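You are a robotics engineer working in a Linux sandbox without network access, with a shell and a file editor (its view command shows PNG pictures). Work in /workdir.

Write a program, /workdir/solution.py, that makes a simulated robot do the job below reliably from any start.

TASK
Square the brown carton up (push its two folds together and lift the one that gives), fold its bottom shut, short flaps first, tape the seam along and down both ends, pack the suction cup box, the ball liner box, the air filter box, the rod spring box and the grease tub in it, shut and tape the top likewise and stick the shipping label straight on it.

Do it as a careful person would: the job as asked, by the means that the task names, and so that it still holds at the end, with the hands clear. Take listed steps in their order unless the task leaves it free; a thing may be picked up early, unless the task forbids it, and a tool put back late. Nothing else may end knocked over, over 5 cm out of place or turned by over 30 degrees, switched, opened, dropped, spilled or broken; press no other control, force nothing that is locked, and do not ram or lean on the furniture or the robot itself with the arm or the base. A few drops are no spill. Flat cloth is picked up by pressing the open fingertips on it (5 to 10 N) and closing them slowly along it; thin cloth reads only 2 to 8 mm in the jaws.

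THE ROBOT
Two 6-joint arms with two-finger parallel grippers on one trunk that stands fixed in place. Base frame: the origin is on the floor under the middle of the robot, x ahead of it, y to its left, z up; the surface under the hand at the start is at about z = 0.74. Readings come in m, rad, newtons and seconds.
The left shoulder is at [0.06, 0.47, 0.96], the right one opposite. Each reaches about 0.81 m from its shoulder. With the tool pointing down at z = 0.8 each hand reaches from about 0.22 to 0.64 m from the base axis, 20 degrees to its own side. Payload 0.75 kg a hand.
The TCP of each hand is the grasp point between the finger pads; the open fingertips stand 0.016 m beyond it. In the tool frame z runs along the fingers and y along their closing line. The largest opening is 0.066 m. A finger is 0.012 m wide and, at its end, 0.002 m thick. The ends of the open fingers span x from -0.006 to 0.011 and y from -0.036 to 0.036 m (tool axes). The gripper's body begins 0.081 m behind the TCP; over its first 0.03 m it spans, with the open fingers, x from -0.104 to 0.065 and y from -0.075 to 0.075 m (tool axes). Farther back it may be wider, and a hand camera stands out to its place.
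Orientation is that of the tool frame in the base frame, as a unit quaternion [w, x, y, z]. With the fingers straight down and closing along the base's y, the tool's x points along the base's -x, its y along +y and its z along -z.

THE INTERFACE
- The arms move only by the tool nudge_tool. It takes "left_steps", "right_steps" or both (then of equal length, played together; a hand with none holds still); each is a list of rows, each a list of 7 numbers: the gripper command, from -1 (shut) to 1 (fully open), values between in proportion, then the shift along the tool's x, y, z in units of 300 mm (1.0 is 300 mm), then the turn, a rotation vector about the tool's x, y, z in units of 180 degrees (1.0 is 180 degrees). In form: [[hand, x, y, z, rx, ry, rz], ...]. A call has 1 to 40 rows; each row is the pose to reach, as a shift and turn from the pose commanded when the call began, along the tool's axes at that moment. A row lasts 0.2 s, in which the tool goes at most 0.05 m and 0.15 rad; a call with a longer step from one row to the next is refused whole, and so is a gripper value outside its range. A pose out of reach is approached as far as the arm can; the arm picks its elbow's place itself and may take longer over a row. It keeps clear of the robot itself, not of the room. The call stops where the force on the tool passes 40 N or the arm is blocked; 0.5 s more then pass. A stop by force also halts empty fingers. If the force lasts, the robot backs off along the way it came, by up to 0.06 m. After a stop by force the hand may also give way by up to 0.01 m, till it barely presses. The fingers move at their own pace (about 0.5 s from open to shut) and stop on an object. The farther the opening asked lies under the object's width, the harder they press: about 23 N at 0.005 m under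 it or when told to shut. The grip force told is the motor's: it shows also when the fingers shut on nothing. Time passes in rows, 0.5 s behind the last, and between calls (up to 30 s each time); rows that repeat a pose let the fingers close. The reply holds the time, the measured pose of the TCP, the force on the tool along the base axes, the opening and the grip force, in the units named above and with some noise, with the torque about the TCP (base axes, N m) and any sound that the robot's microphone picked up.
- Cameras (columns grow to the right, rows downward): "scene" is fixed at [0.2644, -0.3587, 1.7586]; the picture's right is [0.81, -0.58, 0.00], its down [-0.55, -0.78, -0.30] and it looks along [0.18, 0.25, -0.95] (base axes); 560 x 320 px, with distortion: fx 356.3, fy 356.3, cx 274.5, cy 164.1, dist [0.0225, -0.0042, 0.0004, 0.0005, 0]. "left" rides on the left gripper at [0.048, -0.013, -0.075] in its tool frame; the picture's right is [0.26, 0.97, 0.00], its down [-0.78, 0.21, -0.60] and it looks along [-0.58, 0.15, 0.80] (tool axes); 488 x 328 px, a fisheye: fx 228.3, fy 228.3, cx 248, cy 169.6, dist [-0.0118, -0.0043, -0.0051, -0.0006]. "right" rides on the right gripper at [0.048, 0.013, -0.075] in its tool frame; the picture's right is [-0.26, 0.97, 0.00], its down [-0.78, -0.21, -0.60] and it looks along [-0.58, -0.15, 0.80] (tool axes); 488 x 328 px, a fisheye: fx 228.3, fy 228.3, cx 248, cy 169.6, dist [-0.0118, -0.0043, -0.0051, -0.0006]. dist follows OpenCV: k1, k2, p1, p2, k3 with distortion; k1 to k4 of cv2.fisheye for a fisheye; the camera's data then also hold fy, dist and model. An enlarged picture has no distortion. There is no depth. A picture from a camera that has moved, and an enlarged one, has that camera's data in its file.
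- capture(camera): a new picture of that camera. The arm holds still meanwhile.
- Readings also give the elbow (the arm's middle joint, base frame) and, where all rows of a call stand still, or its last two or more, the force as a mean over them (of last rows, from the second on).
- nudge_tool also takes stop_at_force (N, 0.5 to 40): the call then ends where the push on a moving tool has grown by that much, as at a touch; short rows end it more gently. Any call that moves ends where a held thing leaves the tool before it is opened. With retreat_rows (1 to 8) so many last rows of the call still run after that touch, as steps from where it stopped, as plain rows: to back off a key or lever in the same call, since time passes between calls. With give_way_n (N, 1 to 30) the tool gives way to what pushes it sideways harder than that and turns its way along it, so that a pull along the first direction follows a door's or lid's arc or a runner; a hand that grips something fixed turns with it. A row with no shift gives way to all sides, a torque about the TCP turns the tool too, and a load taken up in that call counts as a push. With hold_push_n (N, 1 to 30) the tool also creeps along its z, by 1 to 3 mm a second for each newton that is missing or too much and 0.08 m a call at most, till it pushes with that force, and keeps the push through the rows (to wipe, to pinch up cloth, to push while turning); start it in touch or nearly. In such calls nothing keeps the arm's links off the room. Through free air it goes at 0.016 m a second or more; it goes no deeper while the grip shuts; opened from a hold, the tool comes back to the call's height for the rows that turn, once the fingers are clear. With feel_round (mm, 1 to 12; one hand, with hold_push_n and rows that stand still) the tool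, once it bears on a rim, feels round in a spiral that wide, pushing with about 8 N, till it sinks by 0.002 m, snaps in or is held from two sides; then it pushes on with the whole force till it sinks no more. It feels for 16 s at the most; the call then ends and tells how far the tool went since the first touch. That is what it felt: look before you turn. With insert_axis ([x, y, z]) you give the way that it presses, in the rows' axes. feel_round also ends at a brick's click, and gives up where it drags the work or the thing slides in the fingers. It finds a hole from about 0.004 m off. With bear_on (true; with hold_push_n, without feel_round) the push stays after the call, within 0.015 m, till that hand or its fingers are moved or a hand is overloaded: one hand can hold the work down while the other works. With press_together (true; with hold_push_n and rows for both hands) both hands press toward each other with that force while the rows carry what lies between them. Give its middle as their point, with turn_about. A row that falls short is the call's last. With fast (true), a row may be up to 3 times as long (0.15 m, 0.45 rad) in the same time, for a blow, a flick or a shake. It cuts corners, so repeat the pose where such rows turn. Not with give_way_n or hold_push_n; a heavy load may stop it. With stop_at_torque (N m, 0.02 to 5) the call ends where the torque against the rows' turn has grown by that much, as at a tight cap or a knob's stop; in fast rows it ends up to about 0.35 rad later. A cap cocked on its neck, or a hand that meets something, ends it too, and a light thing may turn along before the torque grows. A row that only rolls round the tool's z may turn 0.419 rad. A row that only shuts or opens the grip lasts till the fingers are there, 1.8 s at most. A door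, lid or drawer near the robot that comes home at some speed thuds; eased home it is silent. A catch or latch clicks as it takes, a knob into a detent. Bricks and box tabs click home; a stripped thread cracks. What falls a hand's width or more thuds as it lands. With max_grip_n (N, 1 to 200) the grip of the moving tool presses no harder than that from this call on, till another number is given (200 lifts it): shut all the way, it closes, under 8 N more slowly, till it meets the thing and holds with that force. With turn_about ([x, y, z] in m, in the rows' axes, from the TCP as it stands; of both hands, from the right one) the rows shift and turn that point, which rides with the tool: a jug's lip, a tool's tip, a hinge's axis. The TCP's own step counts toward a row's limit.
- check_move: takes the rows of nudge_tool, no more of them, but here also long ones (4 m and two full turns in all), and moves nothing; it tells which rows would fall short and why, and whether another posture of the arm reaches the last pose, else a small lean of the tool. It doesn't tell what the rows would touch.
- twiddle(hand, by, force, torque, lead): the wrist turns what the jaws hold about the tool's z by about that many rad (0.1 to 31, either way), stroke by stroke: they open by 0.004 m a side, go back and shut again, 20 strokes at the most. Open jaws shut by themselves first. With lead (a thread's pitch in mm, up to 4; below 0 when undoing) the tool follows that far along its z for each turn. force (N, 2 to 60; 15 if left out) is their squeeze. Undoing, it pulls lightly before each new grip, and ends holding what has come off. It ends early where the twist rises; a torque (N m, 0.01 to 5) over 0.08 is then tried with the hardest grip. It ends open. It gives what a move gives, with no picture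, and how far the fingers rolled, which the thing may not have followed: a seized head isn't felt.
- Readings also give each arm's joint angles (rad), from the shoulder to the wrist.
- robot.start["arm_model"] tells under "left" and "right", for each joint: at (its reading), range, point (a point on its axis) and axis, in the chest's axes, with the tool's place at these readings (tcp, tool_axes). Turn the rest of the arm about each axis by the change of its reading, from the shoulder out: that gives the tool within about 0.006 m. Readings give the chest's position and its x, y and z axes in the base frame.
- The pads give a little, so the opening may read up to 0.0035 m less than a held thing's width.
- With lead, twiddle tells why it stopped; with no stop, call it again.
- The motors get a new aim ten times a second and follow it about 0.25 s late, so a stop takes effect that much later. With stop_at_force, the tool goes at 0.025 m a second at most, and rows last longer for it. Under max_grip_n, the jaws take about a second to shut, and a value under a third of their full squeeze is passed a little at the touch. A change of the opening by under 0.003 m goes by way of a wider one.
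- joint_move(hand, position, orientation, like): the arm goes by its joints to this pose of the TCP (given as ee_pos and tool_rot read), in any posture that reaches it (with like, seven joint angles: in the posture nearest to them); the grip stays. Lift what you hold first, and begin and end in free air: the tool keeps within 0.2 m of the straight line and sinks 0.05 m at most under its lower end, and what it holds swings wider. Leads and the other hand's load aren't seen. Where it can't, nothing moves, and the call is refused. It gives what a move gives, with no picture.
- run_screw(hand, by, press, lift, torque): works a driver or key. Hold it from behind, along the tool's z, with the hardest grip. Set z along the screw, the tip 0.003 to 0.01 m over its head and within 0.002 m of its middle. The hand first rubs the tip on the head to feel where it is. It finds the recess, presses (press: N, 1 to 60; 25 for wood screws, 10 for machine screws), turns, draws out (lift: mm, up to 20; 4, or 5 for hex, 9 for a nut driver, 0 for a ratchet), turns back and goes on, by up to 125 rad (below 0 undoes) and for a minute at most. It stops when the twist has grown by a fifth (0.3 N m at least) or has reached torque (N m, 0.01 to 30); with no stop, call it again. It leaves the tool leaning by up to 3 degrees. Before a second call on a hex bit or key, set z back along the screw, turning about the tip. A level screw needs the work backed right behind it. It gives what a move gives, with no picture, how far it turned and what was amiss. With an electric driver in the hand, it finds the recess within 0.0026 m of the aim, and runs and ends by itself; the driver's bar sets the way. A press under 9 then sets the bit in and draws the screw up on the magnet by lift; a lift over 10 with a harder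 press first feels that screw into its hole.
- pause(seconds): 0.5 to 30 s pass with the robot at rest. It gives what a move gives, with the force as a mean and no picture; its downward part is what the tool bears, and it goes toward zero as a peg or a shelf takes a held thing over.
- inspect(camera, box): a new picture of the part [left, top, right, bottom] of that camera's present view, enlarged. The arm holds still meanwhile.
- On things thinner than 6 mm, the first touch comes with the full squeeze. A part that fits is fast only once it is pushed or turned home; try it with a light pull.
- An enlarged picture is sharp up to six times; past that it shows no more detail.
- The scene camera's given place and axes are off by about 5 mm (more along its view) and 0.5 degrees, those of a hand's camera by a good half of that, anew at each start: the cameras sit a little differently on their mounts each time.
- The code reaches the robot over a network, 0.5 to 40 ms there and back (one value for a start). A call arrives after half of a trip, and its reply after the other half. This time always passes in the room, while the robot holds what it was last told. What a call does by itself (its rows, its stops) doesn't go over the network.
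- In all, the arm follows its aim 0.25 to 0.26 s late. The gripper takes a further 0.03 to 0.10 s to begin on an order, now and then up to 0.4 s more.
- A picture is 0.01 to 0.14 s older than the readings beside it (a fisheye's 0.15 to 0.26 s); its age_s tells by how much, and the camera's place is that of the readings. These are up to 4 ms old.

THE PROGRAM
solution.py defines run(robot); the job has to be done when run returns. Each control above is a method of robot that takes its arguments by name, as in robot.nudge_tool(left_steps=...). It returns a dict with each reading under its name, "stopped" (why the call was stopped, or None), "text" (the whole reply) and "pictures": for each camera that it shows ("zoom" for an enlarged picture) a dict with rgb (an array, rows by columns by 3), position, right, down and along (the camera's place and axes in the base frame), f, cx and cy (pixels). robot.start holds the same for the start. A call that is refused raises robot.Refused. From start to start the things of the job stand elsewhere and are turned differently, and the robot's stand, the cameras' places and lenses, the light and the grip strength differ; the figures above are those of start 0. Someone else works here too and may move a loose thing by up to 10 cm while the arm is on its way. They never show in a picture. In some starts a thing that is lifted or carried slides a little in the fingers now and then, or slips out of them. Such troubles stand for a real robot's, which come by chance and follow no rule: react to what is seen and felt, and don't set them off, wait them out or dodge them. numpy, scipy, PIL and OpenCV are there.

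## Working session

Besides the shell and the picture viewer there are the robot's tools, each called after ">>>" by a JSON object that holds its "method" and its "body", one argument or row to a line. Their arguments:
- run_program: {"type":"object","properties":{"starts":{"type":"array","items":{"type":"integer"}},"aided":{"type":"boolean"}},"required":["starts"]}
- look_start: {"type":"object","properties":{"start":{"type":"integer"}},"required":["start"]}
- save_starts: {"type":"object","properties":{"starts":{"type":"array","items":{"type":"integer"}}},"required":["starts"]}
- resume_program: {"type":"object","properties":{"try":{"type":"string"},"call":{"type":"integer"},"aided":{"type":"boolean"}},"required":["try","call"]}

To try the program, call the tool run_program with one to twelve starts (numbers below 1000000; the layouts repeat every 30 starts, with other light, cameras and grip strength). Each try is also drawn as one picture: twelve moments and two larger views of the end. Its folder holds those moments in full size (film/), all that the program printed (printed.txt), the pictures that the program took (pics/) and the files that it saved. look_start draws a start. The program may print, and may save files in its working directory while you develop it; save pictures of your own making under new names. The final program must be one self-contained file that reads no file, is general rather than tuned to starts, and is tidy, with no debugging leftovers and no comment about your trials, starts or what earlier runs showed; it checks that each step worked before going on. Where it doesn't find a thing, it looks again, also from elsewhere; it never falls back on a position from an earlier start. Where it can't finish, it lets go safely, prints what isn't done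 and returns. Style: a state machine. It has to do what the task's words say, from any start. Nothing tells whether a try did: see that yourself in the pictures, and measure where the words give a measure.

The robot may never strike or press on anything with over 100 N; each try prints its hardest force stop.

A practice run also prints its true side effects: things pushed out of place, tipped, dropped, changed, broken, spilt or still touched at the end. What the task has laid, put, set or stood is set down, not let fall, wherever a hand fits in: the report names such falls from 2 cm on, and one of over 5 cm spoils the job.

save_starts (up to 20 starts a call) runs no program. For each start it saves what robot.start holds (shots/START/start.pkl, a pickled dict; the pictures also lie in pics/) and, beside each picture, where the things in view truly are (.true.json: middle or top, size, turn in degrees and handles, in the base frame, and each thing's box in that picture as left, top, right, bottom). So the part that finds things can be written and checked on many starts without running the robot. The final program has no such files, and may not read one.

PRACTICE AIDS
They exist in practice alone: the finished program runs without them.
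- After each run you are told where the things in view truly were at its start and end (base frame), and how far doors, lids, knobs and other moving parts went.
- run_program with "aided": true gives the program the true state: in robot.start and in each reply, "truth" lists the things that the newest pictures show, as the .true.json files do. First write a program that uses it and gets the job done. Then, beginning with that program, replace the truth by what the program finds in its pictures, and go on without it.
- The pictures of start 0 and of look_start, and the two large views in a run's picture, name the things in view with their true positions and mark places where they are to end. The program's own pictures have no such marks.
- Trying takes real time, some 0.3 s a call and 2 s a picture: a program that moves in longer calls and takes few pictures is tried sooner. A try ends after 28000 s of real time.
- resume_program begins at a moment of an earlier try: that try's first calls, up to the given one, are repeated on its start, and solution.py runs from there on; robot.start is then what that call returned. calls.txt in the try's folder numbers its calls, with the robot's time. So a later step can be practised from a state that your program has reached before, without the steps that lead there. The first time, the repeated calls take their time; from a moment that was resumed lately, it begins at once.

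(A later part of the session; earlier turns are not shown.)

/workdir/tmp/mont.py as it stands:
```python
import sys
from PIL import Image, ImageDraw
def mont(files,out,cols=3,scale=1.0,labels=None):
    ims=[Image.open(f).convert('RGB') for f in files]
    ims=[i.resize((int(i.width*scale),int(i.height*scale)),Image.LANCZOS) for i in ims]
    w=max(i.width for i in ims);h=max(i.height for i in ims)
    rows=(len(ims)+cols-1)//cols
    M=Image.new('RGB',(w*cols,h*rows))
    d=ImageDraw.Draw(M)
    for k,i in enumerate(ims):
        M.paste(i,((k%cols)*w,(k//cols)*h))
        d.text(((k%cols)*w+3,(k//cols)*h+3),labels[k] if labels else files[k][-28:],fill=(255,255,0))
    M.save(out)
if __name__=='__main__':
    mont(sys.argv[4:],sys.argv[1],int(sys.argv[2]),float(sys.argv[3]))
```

>>> {"method": "resume_program", "body": {
  "try": "044_start9",
  "call": 148,
  "aided": true
}}

```text
start 9: the program ran to its end; ended at 222 s after 24 calls; force stops 0; side effects: kit gun is still touched; picture: runs/045_start9/film.png
truly, at the start (base frame, m): suction cup box middle [0.324, 0.103, 0.76], turned -176.0 degrees; brown carton inside top [0.365, -0.095, 0.823], turned -90.0 degrees; ball liner box middle [0.295, 0.19, 0.755], turned -90.0 degrees; air filter box middle [0.44, 0.096, 0.76], turned 127.0 degrees; rod spring box middle [0.471, 0.218, 0.754], turned 67.0 degrees; grease tub middle [0.386, 0.185, 0.759], turned -86.0 degrees; shipping label middle [0.59, 0.14, 0.815], turned -90.0 degrees; brown carton front bottom flap middle [0.319, -0.095, 0.742], turned to 0.0 degrees (shut 90.0, open 0.0); brown carton left bottom flap middle [0.323, -0.06, 0.748], turned to 0.0 degrees (shut 90.0, open 0.0); brown carton back bottom flap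 middle [0.319, -0.255, 0.751], turned to 0.0 degrees (shut 90.0, open 0.0); brown carton left wall middle [0.41, -0.06, 0.748], turned to 2.0 degrees (shut 90.0, open 0.0); brown carton back wall middle [0.41, -0.255, 0.751], turned to 178.0 degrees (shut 90.0, open 0.0); brown carton left top flap middle [0.497, -0.06, 0.748], turned to 0.0 degrees (shut 90.0, open 0.0); brown carton front top flap middle [0.501, -0.095, 0.742], turned to 0.0 degrees (shut 90.0, open 0.0); brown carton back top flap middle [0.501, -0.255, 0.751], turned to 0.0 degrees (shut 90.0, open 0.0); folded teal t-shirt middle [0.386, 0.41, 0.791], turned -90.0 degrees
truly, at the end (base frame, m): brown carton middle [0.368, -0.185, 0.871], turned -41.0 degrees; suction cup box middle [0.324, 0.103, 0.76], turned -176.0 degrees; brown carton inside top [0.421, -0.124, 0.916], turned -41.0 degrees; ball liner box middle [0.295, 0.19, 0.755], turned -90.0 degrees; air filter box middle [0.44, 0.096, 0.76], turned 127.0 degrees; rod spring box middle [0.471, 0.218, 0.754], turned 67.0 degrees; grease tub middle [0.386, 0.185, 0.759], turned -86.0 degrees; shipping label middle [0.59, 0.14, 0.815], turned -90.0 degrees; red tape gun middle [0.246, 0.02, 1.018], turned -40.0 degrees; brown carton left wall middle [0.331, -0.045, 0.871], turned to 91.9 degrees (shut 90.0, open 0.0); brown carton left bottom flap middle [0.363, -0.071, 0.918], turned to 89.8 degrees (shut 90.0, open 0.0); brown carton left top flap middle [0.331, -0.045, 0.784], turned to -0.0 degrees (shut 90.0, open 0.0); brown carton back wall middle [0.471, -0.058, 0.871], turned to 88.1 degrees (shut 90.0, open 0.0); brown carton back bottom flap middle [0.444, -0.089, 0.922], turned to 90.1 degrees (shut 90.0, open 0.0); brown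 carton back top flap middle [0.471, -0.058, 0.78], turned to 0.1 degrees (shut 90.0, open 0.0); brown carton front bottom flap middle [0.394, -0.155, 0.922], turned to 90.1 degrees (shut 90.0, open 0.0)
truly, parts that move: brown carton front bottom flap turns from 90 (shut) to 0 (open) degrees: 0 at the start, 0 to 90.3 on the way, 90.1 at the end; brown carton left bottom flap turns from 90 (shut) to 0 (open) degrees: 0 at the start, 0 to 90 on the way, 89.8 at the end; brown carton back bottom flap turns from 90 (shut) to 0 (open) degrees: 0 at the start, 0 to 90.2 on the way, 90.1 at the end; brown carton left wall turns from 90 (shut) to 0 (open) degrees: 2 at the start, 2 to 91.9 on the way, 91.9 at the end; brown carton back wall turns from 90 (shut) to 0 (open) degrees: 178 at the start, 88.1 to 178 on the way, 88.1 at the end; brown carton left top flap turns from 90 (shut) to 0 (open) degrees: 0 at the start, 0 to 0 on the way, -0 at the end; brown carton front top flap turns from 90 (shut) to 0 (open) degrees: 0 at the start, 0 to 0 on the way, 0 at the end; brown carton back top flap turns from 90 (shut) to 0 (open) degrees: 0 at the start, 0 to 0.1 on the way, 0.1 at the end
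#150 eye l p [0.368 0.056 0.876] err [-1.8 -0.1  1.3] [ 0.3  0.1 -0.5] F [-4.  4.  2.] w 0.0658 
#150 eye r p [0.21  0.055 1.002] err [-3.   0.7 -3.3] [ 1.1  1.2 -0. ] F [-1.  7. -6.] w 0.0218 
#153 cut42 r p [0.231 0.039 1.027] err [-2.4  1.3 -3.3] [0.8 0.8 0.2] F [-0.  9. -5.] w 0.0218 
   carton [0.412, -0.116, 0.916] -40.0 [] roller [133.   0. -65.] gun in tool [ 0.042 -0.019  0.031] -40.0 90 [0.842, 1.158] T [ 0.18  0.09 -0.04]
#157 cut34 r p [0.248 0.024 1.041] err [-3.5  1.6 -1.5] [ 1.   0.8 -0.1] F [ 0.  8. -4.] w 0.0218 
   carton [0.414, -0.118, 0.916] -41.0 [] roller [135.  -0. -63.] gun in tool [ 0.041 -0.019  0.03 ] -40.0 90 [0.844, 1.171] T [ 0.23  0.12 -0.05]
#161 cut26 r p [0.268 0.007 1.051] err [-3.7  1.6  0. ] [0.6 0.5 0.1] F [ 0.  8. -3.] w 0.0218 
   carton [0.421, -0.124, 0.916] -41.0 [] roller [133.  -1. -61.] gun in tool [ 0.041 -0.018  0.03 ] -40.0 90 [0.847, 1.178] T [ 0.15  0.12 -0.06]
#165 off r p [0.249 0.023 1.042] err [-0.3 -1.3 -0.6] [ 0.8  0.8 -0.2] F [ 0. -7. -4.] w 0.0218 
   carton [0.421, -0.124, 0.916] -41.0 [] roller [146.  -1. -67.] gun in tool [ 0.042 -0.019  0.03 ] -40.0 90 [0.841, 1.171] T [0.16 0.25 0.05]
#169 off2 r p [0.215 0.051 1.051] err [-0.3 -1.2 -0.4] [ 0.7  1.  -0.3] F [-0. -8. -5.] w 0.0218 
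   carton [0.421, -0.124, 0.916] -41.0 [] roller [174.  -2. -52.] gun in tool [ 0.042 -0.018  0.031] -40.0 90 [0.855, 1.181] T [0.22 0.22 0.01]
```

```bash
cd /workdir; d=runs/045_start9/pics; ls $d | grep png | tail -18 | tr '\n' ' '; python tmp/mont.py tmp/a.png 3 1.0 $(ls $d/*.png | grep -v 000_ | tail -17 | awk 'NR%3==2')
```

```text
189_zoom.png 193_left.png 194_zoom.png 196_zoom.png 197_left.png 198_zoom.png 200_zoom.png 201_left.png 202_zoom.png 204_zoom.png 205_left.png 206_zoom.png 208_zoom.png 209_left.png 210_zoom.png 212_zoom.png 213_left.png 214_zoom.png 
```

View /workdir/tmp/a.png

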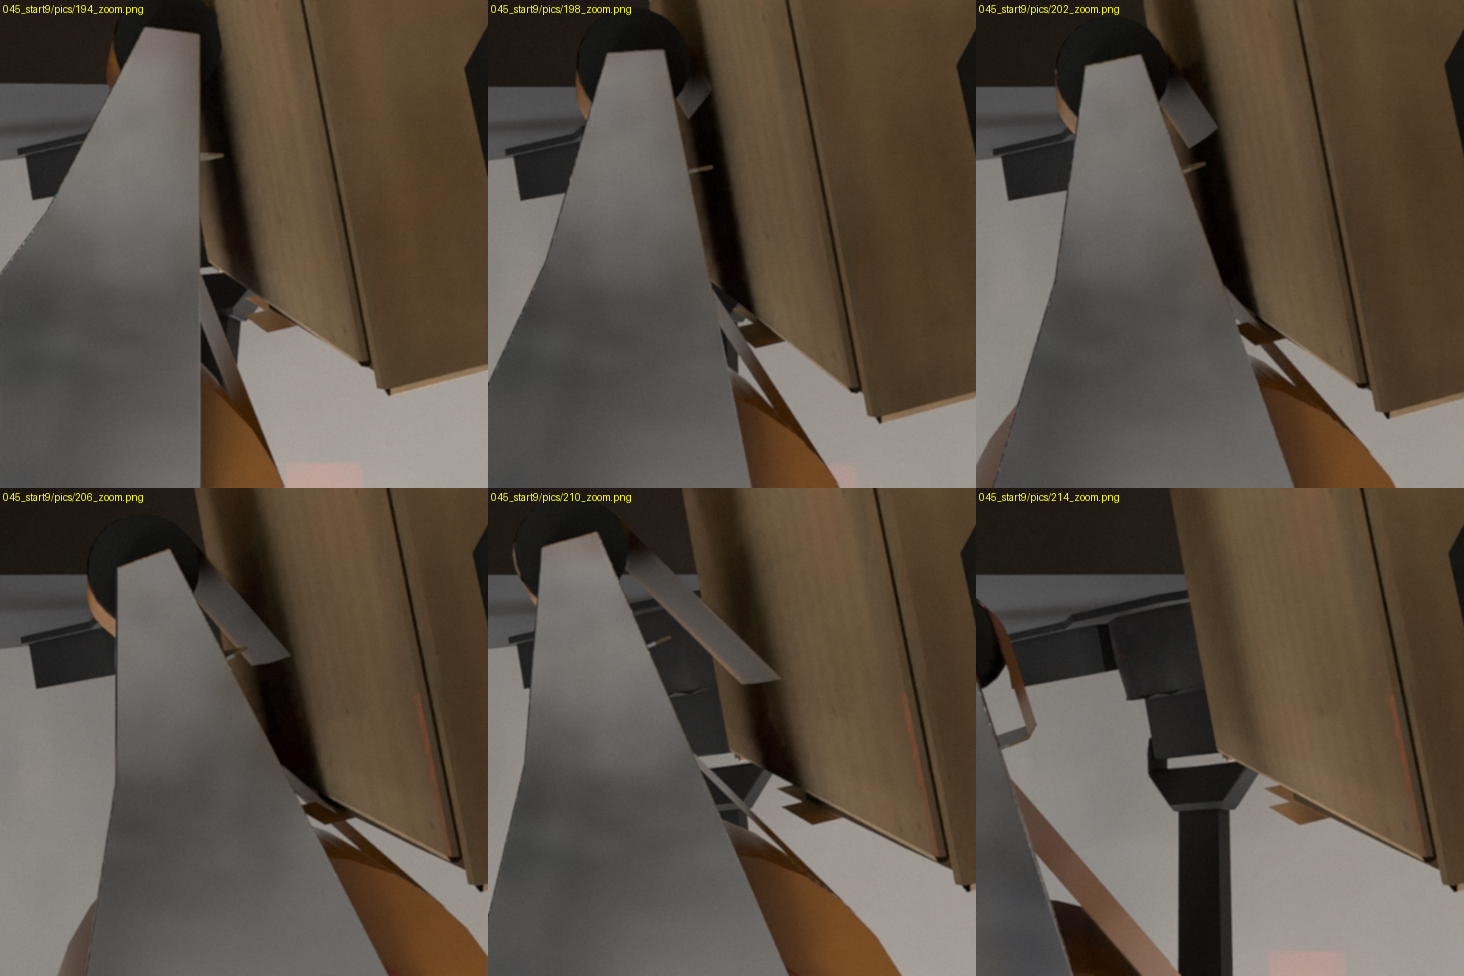

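```bash
cd /workdir; ls runs/045_start9/film; python -c "
import cv2; print(cv2.imread('runs/045_start9/film.png').shape)"
```

```text
00_200s.png
01_200s.png
02_200s.png
03_212s.png
04_212s.png
05_212s.png
06_212s.png
07_212s.png
08_212s.png
09_222s.png
10_222s.png
11_222s.png
(1000, 1280, 3)
```

View /workdir/runs/045_start9/film.png

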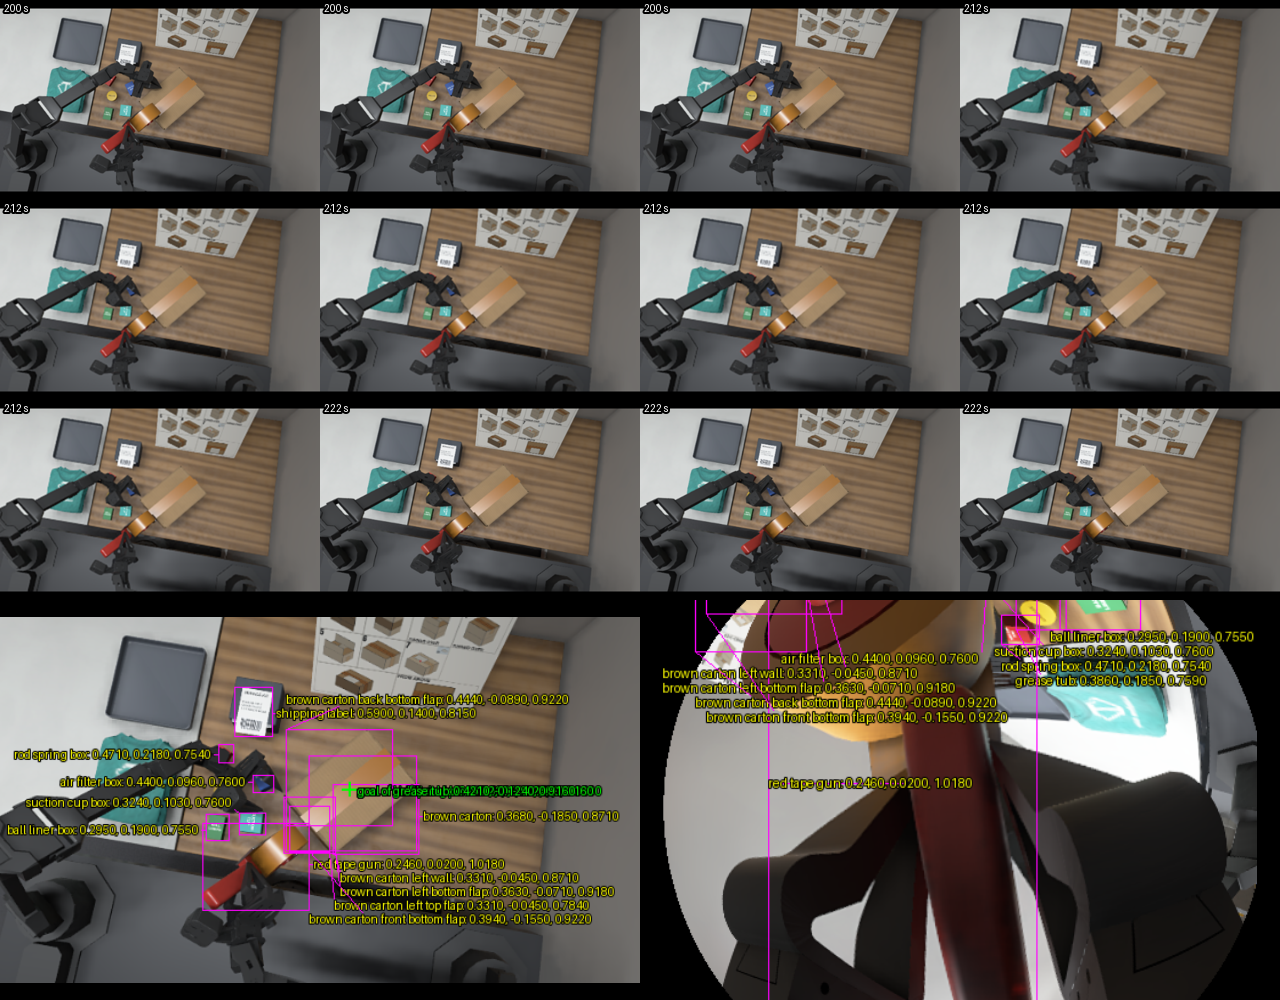

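```bash
cd /workdir; ls; ls dev tmp runs | head -150
```

```text
__pycache__
dev
pics
runs
shots
solution.py
start0
tmp
dev:
base.py
dbg.py
e1.py
e10.py
e11.py
e12.py
e2.py
e3.py
e4.py
e5.py
e6.py
e7.py
e8.py
e9.py
mk.sh
motion.py
rec.py
run.sh
s1.py
s2.py
s3.py

runs:
002_start1
004_start0
005_start10
006_start10
007_start0
008_start0
009_start0
010_start1
010_start9
011_start9
012_start9
013_start9
014_start9
015_start9
016_start9
017_start9
018_start9
019_start9
020_start9
021_start9
022_start9
023_start9
024_start9
025_start9
026_start9
027_start9
028_start9
029_start9
030_start9
031_start9
032_start9
033_start9
034_start9
035_start9
036_start9
037_start9
038_start9
039_start9
040_start9
041_start9
042_start9
043_start9
044_start9
045_start9

tmp:
a.png
al_010_start1.pkl
al_010_start9.pkl
b.png
ba1.py
camerr.py
cloud.py
dense.py
dry.py
dry_start9
feat_010_start1.pkl
feat_010_start9.pkl
fit.py
fm.png
k1.py
k2.py
mont.py
o1.txt
o12.png
o9.png
plan.py
sag.py
t.py
util.py
z.sh
```

```bash
cd /workdir; cat dev/base.py dev/motion.py dev/rec.py dev/dbg.py
```

```text
import math, json, time
import numpy as np, cv2
from scipy.spatial.transform import Rotation as Rot

np.set_printoptions(precision=4, suppress=True, linewidth=160)
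UP = np.array([0., 0., 1.])
def V(*a): return np.array(a, float)
def unit(v): v = np.asarray(v, float); return v / np.linalg.norm(v)
def rot(axis, deg): return Rot.from_rotvec(unit(axis) * math.radians(deg)).as_matrix()
def rotz(deg): return rot(UP, deg)
def rvec(R): return Rot.from_matrix(R).as_rotvec()
def rmat(v): return Rot.from_rotvec(v).as_matrix()
def q2m(q): return Rot.from_quat([q[1], q[2], q[3], q[0]]).as_matrix()
def m2q(R):
    q = Rot.from_matrix(R).as_quat(); return [float(q[3]), float(q[0]), float(q[1]), float(q[2])]
def frame(z, y):
    z = unit(z); y = np.asarray(y, float); y = unit(y - z * (y @ z))
    return np.column_stack([np.cross(y, z), y, z])
DOWN = frame([0, 0, -1], [0, 1, 0])

def Ry(a): c, s = math.cos(a), math.sin(a); return np.array([[c, 0, s], [0, 1, 0], [-s, 0, c]])
def Rz(a): c, s = math.cos(a), math.sin(a); return np.array([[c, -s, 0], [s, c, 0], [0, 0, 1]])

class Kin:
    """Waist, shoulder, elbow and a spherical wrist."""
    IDX = [0, 1, 3, 4, 5, 6]
    def __init__(s, model, chest):
        at = np.array(model['at'])[s.IDX]; pt = np.array(model['point'])[s.IDX]
        s.rng = np.array(model['range'])[s.IDX]
        m = model['axis'][0][2]
        s.sign = V(m, 1, 1, m, 1, m)
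        s.shoulder = pt[1] + chest
        s.upper = (Rz(m * at[0]) @ Ry(at[1])).T @ (pt[2] - pt[1]) * V(1, 0, 1)
        s.fore = np.linalg.norm(pt[4] - pt[2]); s.hand = np.linalg.norm(model['tcp'] - pt[4])
    def chain(s, q):
        q = q * s.sign
        R1 = Rz(q[0]); elbow = s.shoulder + R1 @ Ry(q[1]) @ s.upper
        R3 = R1 @ Ry(q[1] + q[2]); wrist = elbow + s.fore * R3[:, 2]
        R5 = R3 @ Rz(q[3]) @ Ry(q[4]); R = R5 @ Rz(q[5])
        pts = np.array([s.shoulder, s.shoulder, elbow, (elbow + 2 * wrist) / 3, wrist, wrist + 0.105 * R[:, 2]])
        axs = np.array([UP, R1[:, 1], R1[:, 1], R3[:, 2], R5[:, 1], R[:, 2]]) * s.sign[:, None]
        return wrist + s.hand * R[:, 2], R, pts, axs
    def fk(s, q): return s.chain(q)[:2]
    def jac(s, q):
        p, R, pts, axs = s.chain(q)
        return np.vstack([np.cross(axs, p - pts).T, axs.T])
    def solutions(s, p, R):
        w = p - s.hand * R[:, 2] - s.shoulder
        d = np.linalg.norm(w); up = np.linalg.norm(s.upper); bend = math.atan2(s.upper[0], s.upper[2])
        c = (d * d - up * up - s.fore ** 2) / (2 * up * s.fore)
        if abs(c) > 0.975: return []
        e = math.acos(c); q1 = math.atan2(w[1], w[0])
        q2 = math.acos(w[2] / d) - math.atan2(s.fore * math.sin(e), up + s.fore * c) - bend
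        M = (Rz(q1) @ Ry(q2 + e + bend)).T @ R
        q5 = math.acos(min(1, max(-1, M[2, 2])))
        out = []
        for f in (1, -1):
            q = V(q1, q2, e + bend, math.atan2(f * M[1, 2], f * M[0, 2]), f * q5, math.atan2(f * M[2, 1], -f * M[2, 0])) * s.sign
            if (q > s.rng[:, 0] + 0.06).all() and (q < s.rng[:, 1] - 0.06).all(): out.append(q)
        return out
    def ik(s, p, R, near):
        return min(s.solutions(p, R), key=lambda q: np.abs(q - near).sum(), default=None)

def project(c, P):
    d = np.asarray(P, float) - c['position']
    x, y, z = d @ c['right'], d @ c['down'], d @ c['along']
    k = c.get('dist'); 
    if c.get('model') == 'fisheye':
        r = np.hypot(x, y) + 1e-12; t = np.arctan2(r, z); t2 = t * t
        g = t * (1 + t2 * (k[0] + t2 * (k[1] + t2 * (k[2] + t2 * k[3])))) / r
        x, y = x * g, y * g
    else:
        x, y = x / z, y / z
        if k is not None:
            r2 = x * x + y * y; g = 1 + r2 * (k[0] + r2 * (k[1] + r2 * k[4]))
            x, y = x * g + 2 * k[2] * x * y + k[3] * (r2 + 2 * x * x), y * g + k[2] * (r2 + 2 * y * y) + 2 * k[3] * x * y
    return np.stack([c['cx'] + c['f'] * x, c['cy'] + c.get('fy', c['f']) * y], -1)

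def rays(c, uv):
    uv = np.asarray(uv, float)
    x, y = (uv[..., 0] - c['cx']) / c['f'], (uv[..., 1] - c['cy']) / c.get('fy', c['f'])
    k = c.get('dist'); z = np.ones_like(x)
    if c.get('model') == 'fisheye':
        r = np.hypot(x, y) + 1e-12; t = r.copy()
        for _ in range(8):
            t2 = t * t; t = r / (1 + t2 * (k[0] + t2 * (k[1] + t2 * (k[2] + t2 * k[3]))))
        x, y, z = x / r * np.sin(t), y / r * np.sin(t), np.cos(t)
    elif k is not None:
        x0, y0 = x, y
        for _ in range(6):
            r2 = x * x + y * y; g = 1 + r2 * (k[0] + r2 * (k[1] + r2 * k[4]))
            x, y = (x0 - 2 * k[2] * x * y - k[3] * (r2 + 2 * x * x)) / g, (y0 - k[2] * (r2 + 2 * y * y) - 2 * k[3] * x * y) / g
    d = x[..., None] * c['right'] + y[..., None] * c['down'] + z[..., None] * c['along']
    return d / np.linalg.norm(d, axis=-1, keepdims=True)

def on_plane(c, uv, z):
    d = rays(c, uv)
    return c['position'] + d * ((z - c['position'][2]) / d[..., 2])[..., None]

HULL = np.array([(x, s * y, z) for s in (1, -1) for x, y, z in (
    (4, 36, 16), (-20, 57, -45), (29, 57, -45), (19, 75, -72), (-19, 75, -72), (19, 75, -100), (-19, 75, -100), (62, 28, -70), (62, 28, -92),
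    (-60, 25, -90), (-115, 25, -95), (-115, 25, -140), (35, 35, -140), (-35, 35, -230), (35, 35, -230))]) / 1000
def hull(p, R): return p + HULL @ R.T

HANDS = ('left', 'right')
CAM_AT = {'left': V(0.048, -0.013, -0.075), 'right': V(0.048, 0.013, -0.075)}
TABLE = 0.74
OPEN = 0.066
SAG = V(0, 0.003, 0.003, 0.015, 0.015, 0.03)            # rad per N m of gravity torque
STICK = V(0.003, 0.010, 0.006, 0.0015, 0.0015, 0.004)   # rad lost to friction

class Trouble(Exception):
    pass

def gravity(kin, q):
    p, R, pts, axs = kin.chain(q)
    masses = [(0.8, pts[1] + 0.7 * (pts[2] - pts[1]), 1), (0.33, pts[2] + 0.55 * (pts[3] - pts[2]), 2),
              (0.4, (pts[3] + pts[4]) / 2, 3), (0.1, (pts[4] + pts[5]) / 2, 4), (0.55, p - R @ V(0.008, 0, 0.115), 5)]
    tau = np.zeros(6)
    for m, c, link in masses:
        d = c - pts[:link + 1]
        tau[:link + 1] += 9.81 * m * (d[:, 0] * axs[:link + 1, 1] - d[:, 1] * axs[:link + 1, 0])
    return tau

class Arm:
    def __init__(s, name, start):
        s.name = name
        s.kin = Kin(start['arm_model'][name], V(*start['chest position']))
        s.off = np.zeros(6)
        s.read(start)
        s.stick = np.zeros(6)
        s.trim = np.zeros(6)
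        s.cmd = s.kin.fk(s.q - SAG * gravity(s.kin, s.q))
        s.qd = s.q + s.off
        s.grip = s.width
    def read(s, r):
        n = s.name
        s.rp, s.rR = V(*r[n + '_ee_pos']), q2m(r[n + '_tool_rot'])
        s.q = V(*r[n + '_joint angles'])[Kin.IDX]
        s.width, s.squeeze = r[n + '_grip_width'], r[n + '_grasp_force']
        s.force = V(*r.get(n + '_mean force', r[n + '_force']))
        s.torque = V(*r[n + '_torque'])
    @property
    def pose(s):
        p0, R0 = s.kin.fk(s.q); p1, R1 = s.kin.fk(s.q + s.off)
        return s.rp + p1 - p0, R1 @ R0.T @ s.rR
    @property
    def goal(s): return s.kin.fk(s.qd)
    def command(s, q):
        qr = q - s.off
        return s.kin.fk(qr - SAG * gravity(s.kin, qr) + s.stick + s.trim)

class Bot:
    def __init__(s, robot):
        s.robot = robot
        s.arm = {h: Arm(h, robot.start) for h in HANDS}
        s.last = robot.start
    def take(s, r):
        s.last = r
        for a in s.arm.values(): a.read(r)
        return r
    def resync(s, h):
        a = s.arm[h]
        a.cmd = (a.rp.copy(), a.rR.copy()); a.qd = a.q + a.off; a.stick[:] = 0; a.trim[:] = 0
    def jump(s, h, p, R, branch=1):
        """Go by the joints, in free air, into the posture whose wrist is bent the given way."""
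        a = s.arm[h]
        found = sorted(a.kin.solutions(p, R), key=lambda q: -branch * q[4])
        if not found: raise Trouble(f'{h} hand cannot reach {p}')
        q0, q1 = a.qd, found[0]
        n = math.ceil(np.abs(q1 - q0).max() / 1.6)
        for k in range(1, n + 1):
            q = q0 + (q1 - q0) * k / n
            if k < n and abs(q[4]) < 0.25: q[4] = math.copysign(0.25, q1[4])
            a.stick = STICK * np.sign(q - a.qd); a.trim[:] = 0
            cp, cR = a.command(q)
            r = s.take(s.robot.joint_move(hand=h, position=cp.tolist(), orientation=m2q(cR), like=np.insert(q - a.off, 2, 0).tolist()))
            a.cmd, a.qd = (cp, cR), q
            if r['stopped']: s.resync(h); raise Trouble(r['stopped'])
    def move(s, left=None, right=None, speed=0.15, turn=0.6, hold=0, **options):
        """ways: lists of (position, axes[, opening]); the two hands pass their n-th points together."""
        ways = {h: w for h, w in (('left', left), ('right', right)) if w is not None}
        ways = {h: [w] if isinstance(w, tuple) else list(w) for h, w in ways.items()}
        n = max(map(len, ways.values()))
        for h, w in ways.items():
            a = s.arm[h]; full = [(*a.goal, a.grip)]
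            for k in w + [w[-1]] * (n - len(w)):
                full.append((np.asarray(k[0], float), k[1], k[2] if len(k) > 2 else full[-1][2]))
            ways[h] = full
        times = np.r_[0, np.cumsum([max(max(np.linalg.norm(w[i + 1][0] - w[i][0]) / speed,
                                 np.linalg.norm(rvec(w[i + 1][1] @ w[i][1].T)) / turn, 1e-3) for w in ways.values()) for i in range(n)])]
        count = max(1, math.ceil(times[-1] / 0.2))
        plan = {}
        for h, w in ways.items():
            a = s.arm[h]; q = a.qd; plan[h] = []; kept = a.stick.copy()
            for t in np.r_[np.arange(1, count + 1) / count, np.ones(hold)] * times[-1]:
                i = min(n - 1, int(np.searchsorted(times, t - 1e-9)) - 1); i = max(i, 0)
                f = (t - times[i]) / (times[i + 1] - times[i])
                p = w[i][0] + f * (w[i + 1][0] - w[i][0])
                R = rmat(f * rvec(w[i + 1][1] @ w[i][1].T)) @ w[i][1]
                q2 = a.kin.ik(p, R, q)
                if q2 is None or np.abs(q2 - q).max() > 0.9:
                    a.stick = kept; raise Trouble(f'{h} hand cannot reach {p}, {q2}')
                a.stick = np.clip(a.stick + 2 * (q2 - q), -STICK, STICK); q = q2
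                plan[h].append((*a.command(q), w[i + 1][2], q))
        for k in range(0, count + hold, 40):
            rows = {}
            for h in ways:
                p0, R0 = s.arm[h].cmd
                rows[h + '_steps'] = [[float(np.clip(2 * g / OPEN - 1, -1, 1)), *(R0.T @ (p - p0) / 0.3).tolist(), *(rvec(R0.T @ R) / math.pi).tolist()]
                                      for p, R, g, q in plan[h][k:k + 40]]
            r = s.take(s.robot.nudge_tool(**rows, **options))
            for h in ways:
                a = s.arm[h]; p, R, a.grip, a.qd = plan[h][k:k + 40][-1]; a.cmd = (p, R)
            if r['stopped']:
                for h in ways: s.resync(h)
                return r['stopped']
    def glide(s, h, p, R, **options):
        """Go to a pose along the straight line in joint space, with the wrist bent as it is."""
        a = s.arm[h]
        found = [q for q in a.kin.solutions(p, R) if q[4] * a.qd[4] > 0]
        if not found: raise Trouble(f'{h} hand cannot reach {p}')
        n = max(1, math.ceil(np.abs(found[0] - a.qd).max() / 0.15))
        return s.move(**{h: [a.kin.fk(a.qd + (found[0] - a.qd) * k / n) for k in range(1, n + 1)]}, **options)
    def grip(s, h, opening, rows=3, **options):
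        return s.move(**{h: (*s.arm[h].goal, opening)}, hold=rows - 1, **options)
    def settle(s, *hands):
        for h in hands:
            a = s.arm[h]; a.trim += a.qd - a.q - a.off
        return s.move(**{h: s.arm[h].goal for h in hands}, hold=1)
import pickle
class Rec:
    """development only: logs every call and reply"""
    def __init__(s, robot):
        s._r = robot; s.start = robot.start; s.Refused = robot.Refused; s.n = 0
        s.f = open('log.pkl', 'wb'); pickle.dump(('start', {}, robot.start), s.f); s.f.flush()
    def __getattr__(s, name):
        def call(**k):
            s.n += 1
            r = getattr(s._r, name)(**k)
            pickle.dump((name, k, r), s.f); s.f.flush()
            return r
        return call
OFFS={9:{'left':[-0.6,-0.3,0.3,2,1.3,-0.1],'right':[-0.5,0.4,-0.5,0.5,1.3,-1]},1:{'left':[-0.2,-0.3,-0.3,1.8,-0.9,1.],'right':[-0.7,0,-0.5,0.4,2.1,2.6]}}
import os
def startno(): return int(os.getcwd().split('start')[-1].split('_')[0])
def mkbot(robot):
    b=Bot(Rec(robot))
    for h in HANDS:
        a=b.arm[h]; a.off=np.radians(OFFS[startno()][h]); a.qd=a.q+a.off
    return b
def say(b,tag,*hs):
    for h in hs or HANDS:
        a=b.arm[h]; p,R=a.pose; gp,gR=a.goal
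        print(f'#{b.robot.n} {tag} {h[0]} p',np.round(p,3),'err',np.round((p-gp)*1000,1),np.round(np.degrees(rvec(R@gR.T)),1),'F',np.round(a.force,0),'w',a.width,b.last['stopped'] or '')
def shot(b,P,half=60,cam='scene'):
    c=b.robot.start['pictures']['scene'] if 'scene' in b.robot.start.get('pictures',{}) else None
    if c is None:
        if not hasattr(b,'sc'): b.sc=b.robot.capture(camera='scene')['pictures']['scene']
        c=b.sc
    u,v=project(c,P); H,W=c['rgb'].shape[:2]
    r=b.robot.inspect(camera='scene',box=[int(max(0,u-half*1.75)),int(max(0,v-half)),int(min(W,u+half*1.75)),int(min(H,v+half))])
    return r
def tell(r,pat='carton'):
    print('   ', '; '.join(t['name'].replace('brown carton','c')+(f" {t['now']:.0f}" if 'now' in t else f" {t.get('centre')} y{t.get('yaw')} t{t.get('tilt')}") for t in sorted(r.get('truth',[]),key=lambda t:t['name']) if pat in t['name'] and 'inside' not in t['name']))
def truth(r,name):
    return [t for t in r['truth'] if t['name']==name][0]
def tilted(lean_dir,deg,xdir):
    """tool pointing down, its body leaning toward lean_dir; tool x toward xdir"""
    z=-(UP*math.cos(math.radians(deg))+unit(lean_dir)*math.sin(math.radians(deg)))
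    return frame(z,np.cross(z,xdir))
TIP=V(0.004,0,0.016)
def at(p,R,g=None,tip=TIP): return (p-R@tip,R) if g is None else (p-R@tip,R,g)
class _P(pickle.Pickler):
    def reducer_override(s,o):
        if isinstance(o,type) and o.__module__=='<run_path>': return (eval,(f"__import__('builtins')._G['{o.__name__}']",))
        return NotImplemented
import builtins; builtins._G=globals()
def ck(b,**extra):
    """checkpoint for resume"""
    rb=b.robot; b.robot=None; last=b.last; b.last=None
    with open(f'ck_{rb.n}.pkl','wb') as f: _P(f).dump((b,extra,rb.n))
    b.robot=rb; b.last=last
    print('CHECKPOINT',rb.n)
def resume(robot,run,n):
    import glob
    b,extra,n=pickle.load(open(glob.glob(f'/workdir/runs/{run}*/ck_{n}.pkl')[0],'rb'))
    b.robot=Rec(robot); b.robot.n=n; b.last={'stopped':None}
    return b,extra
def look(b,P=(0.42,-0.2,0.82),half=85,pat='carton'):
    r=shot(b,V(*P),half); tell(r,pat); return r
```

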